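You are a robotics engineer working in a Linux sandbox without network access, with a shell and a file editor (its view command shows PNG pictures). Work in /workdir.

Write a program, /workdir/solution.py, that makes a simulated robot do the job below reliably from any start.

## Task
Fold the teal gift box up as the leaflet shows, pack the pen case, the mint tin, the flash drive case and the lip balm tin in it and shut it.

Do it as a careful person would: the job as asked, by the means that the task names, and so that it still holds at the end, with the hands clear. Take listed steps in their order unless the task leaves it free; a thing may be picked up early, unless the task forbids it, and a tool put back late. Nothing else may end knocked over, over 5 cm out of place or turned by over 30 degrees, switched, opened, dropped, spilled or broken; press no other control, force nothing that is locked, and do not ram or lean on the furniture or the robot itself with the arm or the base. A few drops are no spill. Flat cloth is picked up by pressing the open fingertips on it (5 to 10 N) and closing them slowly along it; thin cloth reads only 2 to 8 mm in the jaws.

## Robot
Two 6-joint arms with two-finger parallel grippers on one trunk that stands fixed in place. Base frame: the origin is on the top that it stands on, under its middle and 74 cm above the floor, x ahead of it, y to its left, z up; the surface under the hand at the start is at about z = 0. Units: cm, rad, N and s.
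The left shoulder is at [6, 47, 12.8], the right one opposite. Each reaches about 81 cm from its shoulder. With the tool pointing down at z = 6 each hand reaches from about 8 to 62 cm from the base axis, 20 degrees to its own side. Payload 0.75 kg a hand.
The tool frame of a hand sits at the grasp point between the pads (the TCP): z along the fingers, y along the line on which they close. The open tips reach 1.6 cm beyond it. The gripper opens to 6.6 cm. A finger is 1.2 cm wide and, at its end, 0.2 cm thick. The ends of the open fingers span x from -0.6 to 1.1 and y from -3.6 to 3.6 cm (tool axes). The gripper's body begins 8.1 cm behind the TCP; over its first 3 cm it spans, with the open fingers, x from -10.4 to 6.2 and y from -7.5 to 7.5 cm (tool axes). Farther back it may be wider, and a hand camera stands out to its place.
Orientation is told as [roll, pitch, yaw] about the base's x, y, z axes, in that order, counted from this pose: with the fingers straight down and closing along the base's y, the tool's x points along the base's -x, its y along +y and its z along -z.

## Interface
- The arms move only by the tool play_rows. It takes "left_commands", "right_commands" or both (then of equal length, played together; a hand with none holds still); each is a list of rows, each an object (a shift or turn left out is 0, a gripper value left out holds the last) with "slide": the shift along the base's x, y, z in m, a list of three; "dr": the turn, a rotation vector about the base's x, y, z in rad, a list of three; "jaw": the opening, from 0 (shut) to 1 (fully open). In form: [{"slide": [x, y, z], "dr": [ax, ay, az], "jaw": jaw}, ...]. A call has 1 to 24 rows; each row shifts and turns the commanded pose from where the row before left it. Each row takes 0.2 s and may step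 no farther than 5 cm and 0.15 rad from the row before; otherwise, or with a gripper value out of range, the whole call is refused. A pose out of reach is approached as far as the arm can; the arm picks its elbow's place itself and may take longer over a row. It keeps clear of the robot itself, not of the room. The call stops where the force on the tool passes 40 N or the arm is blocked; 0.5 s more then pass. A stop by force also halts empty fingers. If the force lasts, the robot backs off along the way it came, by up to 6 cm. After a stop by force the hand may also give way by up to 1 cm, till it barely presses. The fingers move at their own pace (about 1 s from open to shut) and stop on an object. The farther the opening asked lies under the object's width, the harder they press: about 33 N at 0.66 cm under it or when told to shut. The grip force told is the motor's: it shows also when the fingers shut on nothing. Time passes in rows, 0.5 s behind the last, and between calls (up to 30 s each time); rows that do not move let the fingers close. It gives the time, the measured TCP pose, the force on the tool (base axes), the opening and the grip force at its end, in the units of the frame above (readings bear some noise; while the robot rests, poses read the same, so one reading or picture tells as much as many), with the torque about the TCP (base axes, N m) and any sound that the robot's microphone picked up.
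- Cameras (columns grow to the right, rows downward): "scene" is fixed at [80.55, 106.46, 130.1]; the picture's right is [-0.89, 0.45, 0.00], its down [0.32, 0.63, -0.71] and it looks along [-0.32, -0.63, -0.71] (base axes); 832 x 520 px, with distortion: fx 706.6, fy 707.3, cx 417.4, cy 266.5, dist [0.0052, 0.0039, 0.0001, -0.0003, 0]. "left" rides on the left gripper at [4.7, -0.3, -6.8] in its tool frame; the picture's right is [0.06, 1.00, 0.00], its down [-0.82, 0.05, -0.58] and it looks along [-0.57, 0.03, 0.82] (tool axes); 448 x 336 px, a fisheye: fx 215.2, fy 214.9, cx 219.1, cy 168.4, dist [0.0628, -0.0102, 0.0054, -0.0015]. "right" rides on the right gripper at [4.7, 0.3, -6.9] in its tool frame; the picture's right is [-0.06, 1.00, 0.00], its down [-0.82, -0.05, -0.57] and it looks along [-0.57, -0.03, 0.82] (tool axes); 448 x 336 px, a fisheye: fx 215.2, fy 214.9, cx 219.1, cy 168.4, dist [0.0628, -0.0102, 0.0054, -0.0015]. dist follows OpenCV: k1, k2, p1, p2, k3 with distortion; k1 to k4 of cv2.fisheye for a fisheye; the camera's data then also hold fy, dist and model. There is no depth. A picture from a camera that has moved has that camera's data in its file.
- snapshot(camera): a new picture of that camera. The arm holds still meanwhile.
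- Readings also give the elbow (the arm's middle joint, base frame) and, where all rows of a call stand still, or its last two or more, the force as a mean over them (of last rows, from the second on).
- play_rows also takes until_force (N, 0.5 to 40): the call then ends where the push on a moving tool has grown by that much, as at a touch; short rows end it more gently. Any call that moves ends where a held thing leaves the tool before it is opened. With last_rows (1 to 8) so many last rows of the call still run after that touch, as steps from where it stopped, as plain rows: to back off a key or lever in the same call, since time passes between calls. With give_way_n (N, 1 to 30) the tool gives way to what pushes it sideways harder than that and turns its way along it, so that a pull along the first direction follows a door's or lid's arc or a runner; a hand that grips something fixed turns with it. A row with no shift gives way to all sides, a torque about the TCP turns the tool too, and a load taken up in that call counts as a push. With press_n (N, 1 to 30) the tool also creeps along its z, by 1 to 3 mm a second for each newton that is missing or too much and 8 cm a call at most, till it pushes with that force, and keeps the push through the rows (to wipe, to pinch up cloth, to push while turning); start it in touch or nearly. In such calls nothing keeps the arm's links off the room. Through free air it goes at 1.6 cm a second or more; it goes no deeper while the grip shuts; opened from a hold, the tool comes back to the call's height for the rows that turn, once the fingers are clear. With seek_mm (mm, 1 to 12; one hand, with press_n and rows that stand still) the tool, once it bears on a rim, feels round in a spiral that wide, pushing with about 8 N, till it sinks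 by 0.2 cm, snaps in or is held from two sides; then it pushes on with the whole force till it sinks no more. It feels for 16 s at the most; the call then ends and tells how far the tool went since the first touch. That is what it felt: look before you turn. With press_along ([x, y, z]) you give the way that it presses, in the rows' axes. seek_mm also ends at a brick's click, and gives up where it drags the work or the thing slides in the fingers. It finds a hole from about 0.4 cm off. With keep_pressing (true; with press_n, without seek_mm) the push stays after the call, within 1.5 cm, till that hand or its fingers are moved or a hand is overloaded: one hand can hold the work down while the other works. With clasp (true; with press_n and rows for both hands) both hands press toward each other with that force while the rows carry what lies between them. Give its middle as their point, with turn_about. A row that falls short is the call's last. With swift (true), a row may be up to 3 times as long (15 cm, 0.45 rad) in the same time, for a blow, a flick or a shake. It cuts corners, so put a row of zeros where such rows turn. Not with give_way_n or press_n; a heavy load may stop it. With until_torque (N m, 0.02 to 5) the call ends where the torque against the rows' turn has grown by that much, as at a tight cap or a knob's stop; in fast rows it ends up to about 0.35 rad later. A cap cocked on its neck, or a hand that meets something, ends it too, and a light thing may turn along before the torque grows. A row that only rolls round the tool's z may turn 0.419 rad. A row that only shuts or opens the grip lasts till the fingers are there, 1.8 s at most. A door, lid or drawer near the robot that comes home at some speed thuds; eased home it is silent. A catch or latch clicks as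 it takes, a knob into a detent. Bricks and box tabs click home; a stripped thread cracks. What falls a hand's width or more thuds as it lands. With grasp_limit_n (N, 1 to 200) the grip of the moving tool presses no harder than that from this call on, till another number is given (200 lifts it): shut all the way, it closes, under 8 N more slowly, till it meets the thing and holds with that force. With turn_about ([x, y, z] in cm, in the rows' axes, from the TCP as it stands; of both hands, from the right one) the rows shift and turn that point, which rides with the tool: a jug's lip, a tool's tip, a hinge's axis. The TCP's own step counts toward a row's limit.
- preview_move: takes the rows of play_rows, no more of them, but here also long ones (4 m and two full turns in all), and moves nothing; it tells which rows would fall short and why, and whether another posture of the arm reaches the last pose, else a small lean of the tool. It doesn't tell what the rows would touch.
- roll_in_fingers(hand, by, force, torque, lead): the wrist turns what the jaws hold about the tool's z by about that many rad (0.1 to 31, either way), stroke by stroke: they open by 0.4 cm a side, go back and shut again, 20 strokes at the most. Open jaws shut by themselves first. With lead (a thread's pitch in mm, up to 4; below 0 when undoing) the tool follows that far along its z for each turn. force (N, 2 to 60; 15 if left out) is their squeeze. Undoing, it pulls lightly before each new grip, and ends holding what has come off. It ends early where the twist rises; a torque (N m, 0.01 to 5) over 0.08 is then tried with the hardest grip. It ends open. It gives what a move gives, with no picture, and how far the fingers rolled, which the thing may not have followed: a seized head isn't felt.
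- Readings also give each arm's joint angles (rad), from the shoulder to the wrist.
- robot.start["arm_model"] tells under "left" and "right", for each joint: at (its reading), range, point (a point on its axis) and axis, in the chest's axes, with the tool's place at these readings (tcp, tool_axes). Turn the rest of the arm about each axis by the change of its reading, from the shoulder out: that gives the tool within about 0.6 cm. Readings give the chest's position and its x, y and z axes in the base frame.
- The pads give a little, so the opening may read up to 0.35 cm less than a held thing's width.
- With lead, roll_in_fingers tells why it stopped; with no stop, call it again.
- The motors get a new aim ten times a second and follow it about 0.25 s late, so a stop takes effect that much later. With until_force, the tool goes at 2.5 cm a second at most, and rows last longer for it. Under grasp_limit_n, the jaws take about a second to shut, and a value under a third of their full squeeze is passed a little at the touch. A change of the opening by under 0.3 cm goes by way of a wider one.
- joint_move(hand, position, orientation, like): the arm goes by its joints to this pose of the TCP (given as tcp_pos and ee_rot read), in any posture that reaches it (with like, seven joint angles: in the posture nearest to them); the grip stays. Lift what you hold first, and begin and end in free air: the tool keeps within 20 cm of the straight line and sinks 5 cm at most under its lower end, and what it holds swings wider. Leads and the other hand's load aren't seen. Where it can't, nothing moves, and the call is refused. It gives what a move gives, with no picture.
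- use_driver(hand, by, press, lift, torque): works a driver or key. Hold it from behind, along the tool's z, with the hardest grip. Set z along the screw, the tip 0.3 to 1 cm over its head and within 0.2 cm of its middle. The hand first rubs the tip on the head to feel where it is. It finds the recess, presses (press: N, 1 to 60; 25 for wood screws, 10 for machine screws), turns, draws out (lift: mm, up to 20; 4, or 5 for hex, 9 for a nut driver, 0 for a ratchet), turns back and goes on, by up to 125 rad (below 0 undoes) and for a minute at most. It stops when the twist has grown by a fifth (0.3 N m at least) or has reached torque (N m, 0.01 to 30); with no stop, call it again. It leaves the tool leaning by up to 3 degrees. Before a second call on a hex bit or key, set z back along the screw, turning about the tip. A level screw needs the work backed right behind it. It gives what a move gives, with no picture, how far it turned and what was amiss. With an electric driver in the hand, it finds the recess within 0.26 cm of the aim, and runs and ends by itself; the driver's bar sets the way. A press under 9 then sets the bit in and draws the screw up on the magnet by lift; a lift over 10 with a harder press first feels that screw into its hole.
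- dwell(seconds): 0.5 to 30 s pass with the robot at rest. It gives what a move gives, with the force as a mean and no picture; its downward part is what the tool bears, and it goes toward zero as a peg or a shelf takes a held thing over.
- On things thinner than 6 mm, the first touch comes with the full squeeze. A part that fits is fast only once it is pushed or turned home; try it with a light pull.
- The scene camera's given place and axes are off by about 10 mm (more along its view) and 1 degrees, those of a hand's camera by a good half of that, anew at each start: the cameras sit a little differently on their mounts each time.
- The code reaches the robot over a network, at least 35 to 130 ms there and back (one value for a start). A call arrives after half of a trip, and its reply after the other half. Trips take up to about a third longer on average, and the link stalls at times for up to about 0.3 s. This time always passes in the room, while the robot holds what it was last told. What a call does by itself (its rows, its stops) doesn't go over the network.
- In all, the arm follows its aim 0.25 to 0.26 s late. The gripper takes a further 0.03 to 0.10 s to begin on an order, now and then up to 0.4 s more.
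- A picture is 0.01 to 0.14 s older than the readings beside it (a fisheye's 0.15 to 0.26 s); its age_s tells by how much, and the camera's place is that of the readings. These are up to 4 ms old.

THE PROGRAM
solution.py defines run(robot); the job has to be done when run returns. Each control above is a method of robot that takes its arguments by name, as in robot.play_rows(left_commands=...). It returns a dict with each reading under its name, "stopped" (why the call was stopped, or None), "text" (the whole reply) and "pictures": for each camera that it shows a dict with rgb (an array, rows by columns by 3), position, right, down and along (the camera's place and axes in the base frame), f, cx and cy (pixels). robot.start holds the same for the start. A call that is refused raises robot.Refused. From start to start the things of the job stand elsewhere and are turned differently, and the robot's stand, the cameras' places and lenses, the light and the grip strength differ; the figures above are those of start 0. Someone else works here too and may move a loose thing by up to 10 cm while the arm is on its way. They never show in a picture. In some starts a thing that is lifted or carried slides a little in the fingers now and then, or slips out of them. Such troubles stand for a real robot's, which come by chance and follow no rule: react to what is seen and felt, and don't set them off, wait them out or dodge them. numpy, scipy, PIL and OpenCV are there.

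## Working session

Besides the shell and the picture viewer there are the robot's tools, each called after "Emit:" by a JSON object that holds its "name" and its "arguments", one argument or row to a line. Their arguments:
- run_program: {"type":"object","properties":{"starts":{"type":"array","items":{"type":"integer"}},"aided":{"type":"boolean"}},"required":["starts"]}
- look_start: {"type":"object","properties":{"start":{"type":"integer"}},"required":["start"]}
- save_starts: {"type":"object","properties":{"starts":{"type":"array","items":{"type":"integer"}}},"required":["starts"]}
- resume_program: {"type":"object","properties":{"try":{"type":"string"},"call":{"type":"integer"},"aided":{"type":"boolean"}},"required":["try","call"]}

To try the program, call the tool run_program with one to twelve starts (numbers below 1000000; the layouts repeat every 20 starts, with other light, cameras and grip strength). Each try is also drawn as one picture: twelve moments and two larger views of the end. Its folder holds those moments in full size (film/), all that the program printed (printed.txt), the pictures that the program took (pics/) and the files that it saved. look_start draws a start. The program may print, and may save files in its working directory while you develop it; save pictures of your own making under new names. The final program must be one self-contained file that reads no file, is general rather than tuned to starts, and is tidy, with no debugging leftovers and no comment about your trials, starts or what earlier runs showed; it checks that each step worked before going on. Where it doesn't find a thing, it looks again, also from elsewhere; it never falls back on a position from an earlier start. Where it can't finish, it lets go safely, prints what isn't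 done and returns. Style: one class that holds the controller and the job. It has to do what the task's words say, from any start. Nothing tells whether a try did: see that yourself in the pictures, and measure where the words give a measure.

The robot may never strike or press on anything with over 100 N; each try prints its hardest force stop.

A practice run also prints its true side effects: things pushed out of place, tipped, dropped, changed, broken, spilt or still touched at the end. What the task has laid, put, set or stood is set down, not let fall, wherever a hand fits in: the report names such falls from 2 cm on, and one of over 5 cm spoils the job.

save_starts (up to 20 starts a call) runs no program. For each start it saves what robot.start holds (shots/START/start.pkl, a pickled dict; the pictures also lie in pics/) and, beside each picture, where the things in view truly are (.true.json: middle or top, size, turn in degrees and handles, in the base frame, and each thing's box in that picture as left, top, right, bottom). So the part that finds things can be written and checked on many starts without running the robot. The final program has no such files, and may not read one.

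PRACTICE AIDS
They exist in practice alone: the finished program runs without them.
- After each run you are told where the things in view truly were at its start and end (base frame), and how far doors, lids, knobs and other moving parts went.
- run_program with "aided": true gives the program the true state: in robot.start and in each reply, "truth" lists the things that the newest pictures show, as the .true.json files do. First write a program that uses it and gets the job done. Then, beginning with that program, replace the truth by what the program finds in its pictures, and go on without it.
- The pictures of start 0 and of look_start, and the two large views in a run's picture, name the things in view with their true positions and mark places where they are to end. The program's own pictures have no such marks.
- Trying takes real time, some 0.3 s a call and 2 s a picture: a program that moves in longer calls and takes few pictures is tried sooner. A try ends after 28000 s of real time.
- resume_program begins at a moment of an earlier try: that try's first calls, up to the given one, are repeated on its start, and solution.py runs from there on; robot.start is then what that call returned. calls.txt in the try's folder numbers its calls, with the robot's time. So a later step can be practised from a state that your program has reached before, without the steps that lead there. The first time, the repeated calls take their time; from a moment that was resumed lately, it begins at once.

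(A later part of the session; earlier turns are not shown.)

```bash
cd /workdir && wc -l src/*.py && cat solution.py && cat harness.py
```

```text
  459 src/a_head.py
  373 src/b_ctl.py
  239 src/c_job.py
  294 src/d_job.py
  110 src/e_pack.py
   70 src/f_steps.py
 1545 total
import sys; sys.path.insert(0,'/workdir')
import harness
def run(robot): harness.go(robot)
import sys,pickle,copy,glob,numpy as np,cv2
np.set_printoptions(precision=2,suppress=True,linewidth=200)
def load():
    import types; m=types.ModuleType('core'); sys.modules['core']=m
    exec(compile(''.join(open(f).read() for f in sorted(glob.glob('/workdir/src/*.py'))),'core','exec'),m.__dict__); return m
core=load()
TN={'front wall':'front','wall top':'top','inner wall':'inner','back wall':'back','lid':'lid','lid flap':'flap'}
for w,g in(('left','-'),('right','+')): TN.update({w+' side':'side'+g,w+' front ear':'front ear'+g,w+' back ear':'back ear'+g,w+' lid wing':'wing'+g})
sh=lambda n:n.replace('front ear','fe').replace('back ear','be').replace('side','s').replace('wing','w')
class H(core.BoxPacker):
    def __init__(s,robot,frm=None):
        s.f=open('log.txt','w'); s.n=0; s.tang={}; s.tbox=None; s.pics=[]; s.states={}; s.last={}; s.titems={}
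        if frm:
            st=pickle.load(open(glob.glob(f'/workdir/runs/{frm[0]}*/states.pkl')[0],'rb'))[frm[1]]
            s.__dict__.update(st); s.robot=robot
        else: super().__init__(robot); s.truth(robot.start)
    def note(s,*a): print(s.n,*a,file=s.f,flush=True)
    def truth(s,r):
        for t in r.get('truth') or []:
            if t['name']=='teal gift box': s.tbox=(*t['centre'],t['yaw'],t['tilt'])
            elif 'now' in t: s.tang[TN[t['name'][14:]]]=t['now']
            else: s.titems[t['name']]=t
    def changes(s):
        o=[f'{sh(k)}={v:.0f}' for k,v in s.tang.items() if abs(v-s.last.get(k,0))>.9]
        s.last.update({k:v for k,v in s.tang.items() if abs(v-s.last.get(k,0))>.9})
        if s.tbox and np.abs(np.array(s.tbox)-s.last.get('box',0)).max()>.15: o.append('box%s'%list(s.tbox)); s.last['box']=np.array(s.tbox)
        return ' '.join(o)
    def call(s,control,**k):
        s.n+=1; r=super().call(control,**k); s.truth(r)
        ex=[l[:170] for l in r['text'].split('\n') if l and not l.startswith(('left_','right_','clock','chest','left joints','right joints','stops so far'))] if control!='snapshot' else []
        if ex: s.note('  TXT',ex)
        if control=='dwell' and k['seconds']>.6: s.note('wait',s.changes())
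        if control=='snapshot':
            for c,p in r['pictures'].items(): cv2.imwrite(f'p{s.n:03d}{c[0]}.png',p['rgb'][:,:,::-1])
        return r
    def passes(s,*a):
        s.n+=1; return super().passes(*a)
    def play(s,plans,*a,**k):
        super().play(plans,*a,**k); o=[]
        for h in plans:
            A=s.arms[h]; e=s.tip(h)-s.tip(h,q=A.goal)
            o.append(f"{h[0]} e{e.round(1)} F{A.force.round().astype(int)}" if abs(e).max()>.35 or abs(A.force).max()>12 else '')
        c=s.changes()
        if c or any(o): s.note(sys._getframe(2).f_code.co_name,*o,c)
    def best_match(s,h,cam,check):
        s.pics.append((s.n,h,cam,s.snapshot(),)); t0=s.tip(h); f=super().best_match(h,cam,check); old=s.state; s.state=f.state; d=s.tip(h)-t0; s.state=old
        s.note('look',h[0],'' if f.good else 'BAD','%d/%d'%f.tally,'d',d,' '.join(f'{sh(n)}={f.angles[n]:.0f}~{f.doubt[n]:.0f}({s.tang.get(n,np.nan):.0f})' for n in f.angles if s.doubt[n]>2 and (f.doubt[n]<s.doubt[n] or abs(f.angles[n]-s.tang.get(n,0))>9)),[sh(n) for n in f.astray] or '')
        return f
    def snapshot(s):
        d={k:v for k,v in s.__dict__.items() if k not in('f','robot','pics','states')}
        d['reading']={k:v for k,v in s.reading.items() if k not in('pictures','truth')}
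        return copy.deepcopy(d)
    def shot(s,c): s.call('snapshot',camera=c)
    def rec(s,hand,*t):
        arm=s.arms[hand]; s.note(*t,(s.tip(hand)-s.tip(hand,q=arm.goal)).round(1),(arm.force@s.box_frame()[0]).round(),arm.opening,s.changes())
    def seen(s,name,cam,around,span,floor,sides,pose,score):
        B,o=s.box_frame(); t=s.titems.get(name); T=None
        if t: T=np.array([*((np.array(t['centre'])-o)@B)[:2],t['yaw']-s.state[2]+90*(name=='pen case')])
        s.pics.append((s.n,name,cam,T,around,span,floor,sides)); e=pose-T if t else np.zeros(3); e[2]=(e[2]+90)%180-90
        s.note('see',name[:4],round(float(score),2),pose.round(1),'err',e.round(1),'off',(pose[:2]-around).round(1) if span<5 else '')
    def attempt(s,what,step,hinges):
        k=KEYS[[w[0] for w in s.steps()].index(what)]
        if k==s.upto: raise StopIteration
        if s.frm and k!=s.frm: return True
        s.frm=None; s.states[k]=s.snapshot(); s.note('=====',k,s.reading['clock']); return super().attempt(what,step,hinges)
KEYS='find_blank sides ears_far ears_near front roll wing_near wing_far flap raise_lid pen mint flash lip shut'.split()
def go(robot,frm=None,upto=None,prep=None):
    d=H(robot,frm); d.frm=frm and frm[1]; d.upto=upto
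    for k,v in dict(clicks=0,held=None,first_place=d.state[:2].copy() if frm else None).items(): d.__dict__.setdefault(k,v)
    if prep: prep(d)
    try: d.work(); d.note('===== end',d.reading['clock'])
    except StopIteration: d.states[upto]=d.snapshot(); d.note('=====',upto,d.reading['clock'])
    finally:
        pickle.dump(d.states,open('states.pkl','wb')); pickle.dump(d.pics,open('pics.pkl','wb'))
    d.shot('scene'); d.note('final',{sh(k):round(v) for k,v in d.tang.items()})
```

```bash
cd /workdir && cat src/a_head.py
```

```text
"""Fold the teal gift box, pack the four items in it and shut it.

Work is planned in the box's frame: u runs toward the front wall, v to its left,
z up, in cm; angles are in degrees unless they are joint angles.
"""
import re
from contextlib import suppress
from types import SimpleNamespace

import cv2
import numpy as np
from scipy.optimize import least_squares
from scipy.spatial.distance import cdist
from scipy.spatial.transform import Rotation

X, Y, Z = np.eye(3)
DOWN = np.diag([-1.0, 1.0, -1.0])  # tool axes at zero roll, pitch and yaw

# Arm: the joints that move, and how they yield to gravity, friction and load.
JOINTS = [0, 1, 3, 4, 5, 6]
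STIFFNESS = np.array([150, 300, 300, 40, 70, 20.0])  # N m / rad
FRICTION = np.radians([0.16, 0.42, 0.35, 0.13, 0.22, 0.15])
LOAD_FRICTION = np.radians([0, 0.078, 0, 0, 0, 0])  # per N m of gravity
SAG = np.radians([0, 0.165, 0.085, 0.7, 0.2, 0])  # per N m of gravity
# Unknown errors of an arm: joint offsets, base shift, base tilt, tool tilt, flex.
ARM_SIGMA = np.r_[np.radians([1.2, 1.5, 1.5, 4, 2, 4]), 0.7, 0.7, 0.3,
                  np.radians([0.3, 0.3, 0.35, 0.35, 0.1, 0.15])]
JAW = 6.6  # the widest opening
TIP = np.array([0.35, 0.0, 1.6])  # between the fingertips, tool axes
# Points on the gripper's body: its bar and the housings of its two cameras.
BODY = np.array([(x, y, z) for z in (-8.1, -11.1) for x, y in (
    [(x, y) for x in (-2, 0, 2) for y in (-7.5, -5, 5, 7.5)]
    + [(x, y) for x in np.linspace(-10.4, 6.2, 8) for y in (-2.4, 0, 2.4)])] + [(6.2, 0, -6.3), (3.5, 0, -5.3)])

# The blank. Panel: parent, point on its hinge, hinge axis, outline when flat.
CARD = 0.3


def mirror(outline):
    return [(u, -v) for u, v in outline][::-1]


def both(half):
    return half + mirror(half)


PANELS = {
    "base": (None, (0, 0), (1, 0), both([(7.15, 9.65), (-7.15, 9.65)])),
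    "front": ("base", (7.15, 0), (0, -1), both([(11.85, 9.65), (7.15, 9.65)])),
    "top": ("front", (11.85, 0), (0, -1), both([(12.5, 9.3), (11.85, 9.3)])),
    "inner": ("top", (12.5, 0), (0, -1), both(
        [(16.95, 3.65), (17.25, 3.8), (17.25, 6.9), (16.95, 7.05), (16.95, 9.0), (12.5, 9.25)])),
    "back": ("base", (-7.15, 0), (0, 1), both([(-7.15, 9.65), (-11.9, 9.65)])),
    "lid": ("back", (-11.9, 0), (0, 1), both([(-11.9, 9.25), (-25.2, 9.25)])),
    "flap": ("lid", (-25.2, 0), (0, 1), both([(-25.2, 8.6), (-29.0, 7.5)])),
}
for _s, _n, _m in ((1, "+", list), (-1, "-", mirror)):
    PANELS["side" + _n] = ("base", (0, 9.65 * _s), (_s, 0), _m(
        [(6.85, 9.65), (6.85, 14.35), (-6.95, 14.35), (-6.95, 9.65)]))
    PANELS["front ear" + _n] = ("side" + _n, (6.85, 0), (0, -1), _m(
        [(12.75, 9.95), (12.75, 13.1), (10.8, 14.15), (6.85, 14.15), (6.85, 9.95)]))
    PANELS["back ear" + _n] = ("side" + _n, (-6.95, 0), (0, 1), _m(
        [(-6.95, 9.95), (-6.95, 14.15), (-10.3, 14.15), (-12.25, 13.3), (-12.25, 9.95)]))
    PANELS["wing" + _n] = ("lid", (0, 9.25 * _s), (_s, 0), _m(
        [(-12.3, 9.25), (-12.8, 10.2), (-14.2, 11.6), (-16.5, 12.9), (-22.9, 12.9), (-24.3, 9.25)]))
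NAMES = list(PANELS)
SLOT = [(6.15, 3.55), (6.15, 7.15), (6.7, 7.15), (6.7, 3.55)]

# The gifts: size along the jaws' line, across it and up; colour; place in the box.
GIFTS = {
    "pen case": SimpleNamespace(size=(3.2, 13.0, 2.0), colour="dark", round=False, place=(-4.6, 0.0)),
    "mint tin": SimpleNamespace(size=(5.6, 3.8, 1.8), colour="red", round=False, place=(1.2, -5.4)),
    "flash drive case": SimpleNamespace(size=(5.4, 4.0, 1.9), colour="yellow", round=False, place=(1.2, -0.3)),
    "lip balm tin": SimpleNamespace(size=(5.0, 5.0, 1.9), colour="yellow", round=True, place=(1.4, 5.2)),
}


class Trouble(Exception):
    """A step could not be done."""


# ---------------------------------------------------------------- geometry

def turn(vector):
    return cv2.Rodrigues(np.array(vector, float))[0]


def about(axis, degrees):
    return turn(axis * np.radians(degrees))


def turn_of(matrix):
    return Rotation.from_matrix(matrix).as_rotvec()


def heading(degrees):
    return about(Z, degrees)[:, 0]


def leaning(toward, tilt, spin=0, aside=0):
    """Tool axes with the hand leaning to a heading; at no spin the -y finger is the lower."""
    return about(Z, toward + 90) @ about(X, tilt) @ about(Y, aside) @ about(Z, spin) @ DOWN


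def ways(most, spins=(0, 180)):
    """Ways (spin, aside) to turn a hand about its work, each with its cost."""
    return [(abs(aside) / 40, (spin, aside)) for spin in spins
            for aside in np.linspace(-most, most, 3 if most < 20 else 5)]


def tip_at(tip, R):
    """The tool's pose that has the point between its fingertips at a place."""
    return np.array(tip) - R @ TIP, R


def forward(arm, q):
    """Tool place, axes, Jacobian and gravity torques at joint angles q."""
    R, t, axes, points = np.eye(3), np.zeros(3), np.zeros((6, 3)), np.zeros((6, 3))
    for i in range(6):
        axes[i], points[i] = R @ arm.axes[i], R @ arm.points[i] + t
        R = R @ turn(arm.axes[i] * (q[i] - arm.at[i]))
        t = points[i] - R @ arm.points[i]
    p, R = R @ arm.tcp + t, R @ arm.tool
    J = np.vstack([np.cross(axes, p - points).T, axes.T])
    weight = np.zeros(6)
    for mass, centre, n in ((0.8, points[1:3].mean(0), 2), (0.6, points[[2, 4]].mean(0), 3),
                            (0.3, points[4], 4), (0.9, points[4] + 9 * R[:, 2], 6)):
        d = centre - points[:n]
        weight[:n] += 0.098 * mass * (d[:, 0] * axes[:n, 1] - d[:, 1] * axes[:n, 0])
    return p, R, J, weight


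def actual(arm, q, error):
    """Where the tool truly is when the joints read q."""
    flex = np.r_[0, error[13:15], 0, 0, 0] * forward(arm, q)[3]
    p, R, J, _ = forward(arm, q + error[:6] + flex)
    base, tilt = turn([*error[9:11], 0]), turn([*error[11:13], 0])
    p = base @ (p - arm.points[1]) + arm.points[1] + error[6:9]
    return p + base @ R @ (TIP - tilt @ TIP), base @ R @ tilt, J


def inverse(model, p, R, q):
    """Joint angles near q that bring a model's tool to a pose, and the miss in cm."""
    q = np.array(q, float)
    for _ in range(60):
        at, axes, J = model(q)[:3]
        miss = np.r_[p - at, 20 * turn_of(R @ axes.T)]
        if np.linalg.norm(miss) < 2e-3:
            break
        J = np.vstack([J[:3], 20 * J[3:]])
        step = J.T @ np.linalg.solve(J @ J.T + 0.3 * np.eye(6), miss)
        q += step * min(1, 0.4 / abs(step).max())
    return q, np.linalg.norm(miss)


def panel_frames(angles):
    """Each panel's turn and shift from the flat blank, in the box's frame."""
    frames = {"base": (np.eye(3), np.zeros(3))}
    for name in NAMES[1:]:
        parent, point, axis, _ = PANELS[name]
        R, p = about(np.array([*axis, 0.0]), angles[name]), np.array([*point, CARD / 2])
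        above, shift = frames[parent]
        frames[name] = (above @ R, above @ (p - R @ p) + shift)
    return frames


def within(outline, points):
    a = np.array(outline, float)
    b, x, y = np.roll(a, -1, 0), points[:, :1], points[:, 1:2]
    crossing = (b[:, 0] - a[:, 0]) * (y - a[:, 1]) / (b[:, 1] - a[:, 1] + 1e-12) + a[:, 0]
    return (((a[:, 1] > y) != (b[:, 1] > y)) & (x < crossing)).sum(1) % 2 == 1


def first_panel(frames, eye, points):
    """How far along the rays from the eye through the points card is met (1 is the point)."""
    best = np.full(len(points), np.inf)
    for name, (R, t) in frames.items():
        start, ray = (eye - t) @ R, (points - eye) @ R
        s = (CARD / 2 - start[2]) / (ray[:, 2] + 1e-12)
        hit = (s > 0) & (s < best) & within(PANELS[name][3], start + s[:, None] * ray)
        best[hit] = s[hit]
    return best


def edge_samples():
    """Points along every panel's outline: place, outward way, panel, whether on a cut edge."""
    rows = []
    for index, name in enumerate(NAMES):
        for ring in [PANELS[name][3]] + ([SLOT, mirror(SLOT)] if name == "base" else []):
            for a, b in zip(np.array(ring, float), np.roll(ring, -1, 0)):
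                length = np.linalg.norm(b - a)
                count = int(length / 0.4) if length > 0.9 else 0
                rows += [[*(a + (b - a) * (k + 0.5) / count), CARD / 2,
                          (b - a)[1] / length, (a - b)[0] / length, 0, index] for k in range(count)]
    rows = np.array(rows)
    place, out, panel = rows[:, :3], rows[:, 3:6], rows[:, 6].astype(int)
    joined = sum(within(PANELS[n][3], place + 0.1 * out) & (panel != i) for i, n in enumerate(NAMES))
    return place, out, panel, joined == 0


def edge_places(frames):
    R, shift = (np.array([frames[n][k] for n in NAMES])[EDGE_PANEL] for k in (0, 1))
    return np.einsum("nij,nj->ni", R, EDGE) + shift


def carried_by(name, hinge):
    return name is not None and (name == hinge or carried_by(PANELS[name][0], hinge))


EDGE, EDGE_OUT, EDGE_PANEL, EDGE_CUT = edge_samples()
ROLLED_IN = (EDGE_PANEL == 0) & EDGE_CUT | np.array([name.startswith("front ear") for name in NAMES])[EDGE_PANEL]
BACK_EARS = np.array([name.startswith("back ear") for name in NAMES])[EDGE_PANEL]
CARRIES = np.array([[carried_by(name, hinge) for hinge in NAMES] for name in NAMES])


# ---------------------------------------------------------------- pictures

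def camera_axes(camera):
    return np.array([camera["right"], camera["down"], camera["along"]], float)


def carried(camera, R, shift):
    """The camera after its frame is turned and shifted."""
    right, down, along = camera_axes(camera) @ R.T
    return dict(camera, position=R @ camera["position"] + shift, right=right, down=down, along=along)


def project(camera, points):
    q, k = (points - np.array(camera["position"])) @ camera_axes(camera).T, camera["dist"]
    if camera["model"] == "fisheye":
        r = np.hypot(q[..., 0], q[..., 1]) + 1e-9
        a = np.arctan2(r, q[..., 2])
        scale = a * np.polyval([k[3], k[2], k[1], k[0], 1], np.minimum(a * a, 3)) / r
    else:
        depth = np.maximum(q[..., 2], 1e-3)
        r2 = np.minimum((q[..., 0] ** 2 + q[..., 1] ** 2) / depth ** 2, 2)
        scale = (1 + r2 * (k[0] + r2 * k[1])) / depth
    return q[..., :2] * scale[..., None] * [camera["f"], camera["fy"]] + [camera["cx"], camera["cy"]]


def sample(image, pixels):
    """Image values at any array of pixel places; zero outside the image."""
    flat = np.clip(pixels.reshape(-1, 2), -9, 9999).astype(np.float32)
    padded = np.pad(flat, ((0, 1024 - len(flat) % 1024), (0, 0))).reshape(-1, 1024, 2)
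    values = cv2.remap(image, padded, None, cv2.INTER_LINEAR, borderValue=0)
    return values.reshape(-1, *image.shape[2:])[:len(flat)].reshape(pixels.shape[:-1] + image.shape[2:])


def across(camera, points, along, outward):
    """Pixels of points on edges, and the unit pixel ways across those edges, pointing outward."""
    pixels = project(camera, points)
    way = (project(camera, points + 0.02 * along) - pixels)[:, ::-1] * [1, -1]
    way *= np.sign((way * (project(camera, points + 0.02 * outward) - pixels)).sum(1))[:, None]
    return pixels, way / (np.linalg.norm(way, axis=1)[:, None] + 1e-12)


def colour_maps(rgb):
    """Teal strength, teal purity, and where the view is free of the robot's black parts."""
    image = cv2.GaussianBlur(rgb.astype(np.float32), (0, 0), 0.6)
    strength = image[..., 1:].mean(2) - image[..., 0]
    purity = strength / (image.mean(2) + 25)
    dark = ((image.max(2) < 0.45 * np.percentile(image.max(2), 90)) & (purity < 0.25)).astype(np.uint8)
    solid = cv2.dilate(cv2.morphologyEx(dark, cv2.MORPH_OPEN, np.ones((8, 8))), np.ones((5, 5)))
    return strength, purity, (1 - solid).astype(np.float32)


def finger_edges(opening):
    """Points on the fingers' outlines as the hand's camera sees them, in tool axes."""
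    front, back = np.array([0.836, opening / 2 + 0.317, 1.6]), np.array([-0.136, opening / 2, 1.6])
    lines = ((front, np.array([0.2, 0.417, -1]), np.linspace(0.3, 2.5, 10), [1, 0, 0.3]),
             (back, np.array([-0.37, 0.104, -1]), np.linspace(0.3, 5, 12), [0, -1, 0]),
             (back, 0.972 * X, np.linspace(0.2, 0.8, 5), [0, -1, 0]))
    rows = np.array([np.array([start + t * way, way, out]) * [1, side, 1]
                     for side in (-1, 1) for start, way, ts, out in lines for t in ts])
    return rows[:, 0], rows[:, 1], rows[:, 2]


def mount_from_fingers(camera, opening):
    """The hand camera's true place in tool axes, from where it shows the fingers."""
    def nudged(x):
        R = turn(x[3:])
        return carried(camera, R, camera["position"] - R @ camera["position"] + x[:3])

    value = camera["rgb"].astype(np.float32).max(2)
    points, along, outward = finger_edges(opening)
    soft, way = np.log(cv2.GaussianBlur(value, (0, 0), 1.5) + 20), across(camera, points, along, outward)[1]
    x = np.zeros(6)
    for span, step, gap in ((2.4, 0.2, 4), (0.2, 0.05, 2)):
        line = np.arange(-span, span + 0.01, step)
        shifts = np.stack(np.meshgrid(line, line, line), -1).reshape(-1, 3) + x[:3]
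        pixels = project(camera, points - shifts[:, None])
        contrast = sample(soft, pixels + gap * way) - sample(soft, pixels - gap * way)
        x[:3] = shifts[np.minimum(contrast, 0.8).mean(1).argmax()]
    sharp = cv2.GaussianBlur(value, (0, 0), 0.6)
    for reach in (6, 4, 3):
        pixels, way = across(nudged(x), points, along, outward)
        steps = np.arange(-reach, reach + 0.01, 0.25)
        profile = sample(sharp, pixels[:, None] + way[:, None] * steps[:, None])
        rise = profile[:, 4:] - profile[:, :-4]
        target, seen = (pixels * way).sum(1) + steps[2:-2][rise.argmax(1)], rise.max(1) > 12
        fit = least_squares(
            lambda y: np.r_[55 * y[3:], ((project(nudged(y), points) * way).sum(1) - target)[seen]],
            x, loss="soft_l1", f_scale=0.5)
        x = fit.x
    return nudged(x), np.mean(abs(fit.fun[3:]) < 1) * seen.mean() if seen.any() else 0


def visible_edges(camera, angles):
    """Where teal should end in a picture: points, pixels, ways across, and sample numbers."""
    frames = panel_frames(angles)
    R = np.array([frames[n][0] for n in NAMES])[EDGE_PANEL]
    middle = edge_places(frames)
    out, normal, eye = np.einsum("nij,nj->ni", R, EDGE_OUT), R[:, :, 2], camera["position"]
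    sight = middle - eye
    distance = np.linalg.norm(sight, axis=1)
    sight /= distance[:, None]
    along, facing = np.cross(normal, out), (normal * sight).sum(1)
    beyond = np.cross(along, sight)
    beyond *= (np.sign((beyond * out).sum(1)) / np.linalg.norm(beyond, axis=1))[:, None]
    points = middle + CARD / 2 * np.where(EDGE_CUT[:, None], -np.sign(facing)[:, None] * normal, beyond)
    strip = EDGE_CUT & (-(out * sight).sum(1) * CARD * camera["f"] / distance > 1.5)
    ahead = first_panel(frames, eye, points + 0.25 * beyond)
    clear = (np.isinf(ahead) | (strip & (ahead > 1 - 0.5 / distance)) | (EDGE_PANEL == 0) & EDGE_CUT
             & (ahead > 1 - 0.5 / distance)) & (first_panel(frames, eye, points) > 1 - 0.5 / distance)
    clear &= ~(ROLLED_IN & (angles["front"] + angles["top"] > 130) | BACK_EARS & (angles["back"] > 80))
    pixels, way = across(camera, points, along, beyond)
    size = np.array(camera["rgb"].shape[1::-1])
    keep = np.nonzero(clear & (abs(facing) > 0.08) & ((pixels > 4) & (pixels < size - 5)).all(1))[0]
    return points[keep], pixels[keep], way[keep], keep, frames


def teal_ends(maps, pixels, way, reach):
    """How far along each way the teal really ends, and whether it was found within reach."""
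    steps = np.arange(-reach - 2, reach + 2.01, 0.5)
    line = pixels[:, None] + way[:, None] * steps[:, None]
    strength, purity, free = (sample(m, line) for m in maps)
    drop = strength[:, 3:-5] - strength[:, 5:-3]
    ends = (purity[:, :-8] > 0.25) & (purity[:, 6:-2] < 0.7 * purity[:, :-8]) & (free[:, 8:] > 0.9)
    score = np.where(ends, drop, 0) * np.exp(-0.5 * (steps[4:-4] / reach) ** 2)
    rows, best = np.arange(len(pixels)), score.argmax(1)
    found = (score[rows, best] > 4) & (best > 0) & (best < drop.shape[1] - 1)
    a, b, c = (drop[rows, np.clip(best + k, 0, drop.shape[1] - 1)] for k in (-1, 0, 1))
    fine = np.clip(0.5 * (a - c) / np.minimum(a - 2 * b + c, -1e-6), -1, 1)
    return steps[4:-4][best] + 0.5 * fine, found


def fit_box(camera, pivot, angles, prior):
    """Fit the camera's pose (shift, turn about the pivot) and the hinges' angles to a picture.

    Gives the change of those values, their covariance, and for each panel how many of its
    edge points were in view and how many of those matched.
    """
    maps, information = colour_maps(camera["rgb"]), np.linalg.inv(prior)
    x, covariance = np.zeros(len(prior)), prior
    for reach in (32, 22, 15, 10, 6, 4, 3, 2.5):
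        R = turn(x[3:6])
        view = carried(camera, R, pivot - R @ pivot + x[:3])
        bent = {name: angles[name] + change for name, change in zip(NAMES, x[6:])}
        points, pixels, way, index, frames = visible_edges(view, bent)
        slope = np.stack([((project(view, points + 0.01 * e) - pixels) * way).sum(1) for e in np.eye(3)], 1) * 100
        J = np.hstack([-slope, -np.cross(points - pivot - x[:3], slope), np.zeros((len(points), len(NAMES)))])
        for k, name in enumerate(NAMES[1:], 1):
            (axes, shift), (_, point, axis, _) = frames[name], PANELS[name]
            swing = np.cross(axes @ [*axis, 0], points - axes @ [*point, CARD / 2] - shift)
            J[:, 6 + k] = np.radians((swing * slope).sum(1)) * CARRIES[EDGE_PANEL[index], k]
        offset, found = teal_ends(maps, pixels, way, reach)
        step, noise = np.zeros(len(x)), max(reach / 3, 1.0)
        for _ in range(4):
            weight = found / (1 + (2 * (offset - J @ step) / noise) ** 2) / noise ** 2
            covariance = np.linalg.inv(J.T @ (J * weight[:, None]) + information)
            step = covariance @ (J.T @ (weight * offset) - information @ x)
        x = x + step
    in_view = (sample(maps[2], pixels + 2 * way) > 0.9) & (sample(maps[2], pixels - 2 * way) > 0.9)
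    matched = found & (abs(offset - J @ step) < 1.2)
    counts = [np.bincount(EDGE_PANEL[index][m], minlength=len(NAMES)) for m in (in_view | matched, matched)]
    return x, covariance, counts[0], counts[1]


def search_box(camera, angles, guess, spans):
    """The box's place and heading near a guess that best explain the teal in a picture."""
    _, purity, free = colour_maps(camera["rgb"])
    evidence = cv2.GaussianBlur(np.where(purity > 0.25, 1, -free).astype(np.float32), (0, 0), 1.5)
    frames = panel_frames(angles)
    card = np.array([frames[NAMES[k]][0] @ p + frames[NAMES[k]][1]
                     for p, k in zip((EDGE - 0.9 * EDGE_OUT)[::7], EDGE_PANEL[::7])])
    around = np.array([frames[NAMES[k]][0] @ p + frames[NAMES[k]][1]
                       for p, k in zip((EDGE + 1.5 * EDGE_OUT)[::4], EDGE_PANEL[::4])])
    eye = (camera["position"] - [*guess[:2], 0]) @ about(Z, guess[2])
    around = around[np.isinf(first_panel(frames, eye, around))]
    points, sign = np.vstack([card, around]), np.r_[np.ones(len(card)), -np.ones(len(around))]
    best = (-np.inf, guess)
    for (span, sweep), step, swing in ((spans, 2, 8), ((2, 8), 0.5, 2)):
        line, (x, y, yaw) = np.arange(-span, span + 0.01, step), best[1]
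        places = np.stack(np.meshgrid(x + line, y + line, 0), -1).reshape(-1, 1, 3)
        for h in yaw + np.arange(-sweep, sweep + 0.01, swing):
            score = sample(evidence, project(camera, places + points @ about(Z, h).T)) @ sign / len(sign)
            if score.max() > best[0]:
                best = (score.max(), np.array([*places[score.argmax(), 0, :2], h]))
    return best



def gift_shade(rgb, colour):
    """How strongly each pixel shows a gift's colour; about 1 on the gift, 0 on grey."""
    image = cv2.GaussianBlur(rgb.astype(np.float32), (0, 0), 0.6)
    red, green, blue = image.transpose(2, 0, 1)
    if colour == "dark":
        light = image.max(2) + np.ptp(image, axis=2) + 10
        return np.clip(np.log(np.percentile(image.max(2), 90) / light), 0, 1.4).astype(np.float32)
    shade = (red - green) / (red + 30) if colour == "red" else (np.minimum(red, green) - blue) / (green + 30)
    return np.clip(shade / 0.6, 0, 1)


def gift_outline(gift):
    """Points round a gift's foot, side by side, and the outward way at each."""
    half, spread = np.array([*gift.size[:2], 0]) / 2, np.linspace(-0.8, 0.8, 7)
    if gift.round:
        outward = np.array([heading(side + 45 * t) for side in range(0, 360, 90) for t in spread])
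        return outward * half, outward
    outward = np.repeat([X, Y, -X, -Y], len(spread), 0)
    return (outward + np.cross(Z, outward) * np.tile(spread, 4)[:, None]) * half, outward


def find_gift(camera, gift, around, span, floor, sides=4):
    """The place and heading near a guess where a gift's outline shows best, and how well.

    The score rests on the weakest of so many of its sides; the round tin has a white lid.
    """
    shade, (outline, outward) = gift_shade(camera["rgb"], gift.colour), gift_outline(gift)

    unlike_lid = shade + 0.5 * gift_shade(camera["rgb"], "dark") if gift.round else 1 - shade

    def mean_on_top(image, points):
        return sample(image, project(camera, points + gift.size[2] * Z)).mean(1)

    def rate(places, yaw, gap):
        R = about(Z, yaw)
        edge, out = places + outline @ R.T, outward @ R.T
        edge[..., 2] += gift.size[2] * (((camera["position"] - edge) * out).sum(-1) < 0)
        pixels = [project(camera, edge + k * out) for k in (gap, -gap, -min(gap, 0.2))]
        outer, inner, rim = (sample(shade, p) for p in pixels)
        framed = ((pixels[0] > 2) & (pixels[0] < np.array(shade.shape[::-1]) - 3)).all(-1)
        contrast = np.sort(((np.maximum(inner, rim) - outer) * framed).reshape(len(places), 4, -1).mean(2))[:, -sides:]
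        filled = (0.9 if gift.round else 1.4) - 2 * mean_on_top(unlike_lid, places + 0.55 * outline @ R.T)
        weakest = (2.5 if gift.round else 0.8) * contrast[:, 0] + 0.1 * contrast.mean(1)
        return np.min([weakest, contrast.mean(1), filled], 0)

    pose, scores = np.array([*around[:2], 0.0]), []
    for span, step, sweep, swing, gap in ((span, 0.4, 90, 8, 0.6), (0.6, 0.15, 8, 2, 0.35), (0.2, 0.05, 2, 0.7, 0.2)):
        line = np.arange(-span, span + 0.01, step)
        places = np.stack(np.meshgrid(pose[0] + line, pose[1] + line, floor), -1).reshape(-1, 1, 3)
        if not gift.round:
            standing_out = mean_on_top(shade, places + outward) - mean_on_top(shade, places + 7.5 * outward) / 2
            places = places[np.argsort(-standing_out)[:1200]]
        yaws = [0] if gift.round else pose[2] + np.arange(-sweep, sweep + 0.01, swing)
        rated = np.array([rate(places, yaw, gap) for yaw in yaws])
        k, i = np.unravel_index(rated.argmax(), rated.shape)
        pose, scores = np.array([*places[i, 0, :2], yaws[k]]), scores + [rated.max()]
    return pose, max(scores)
```

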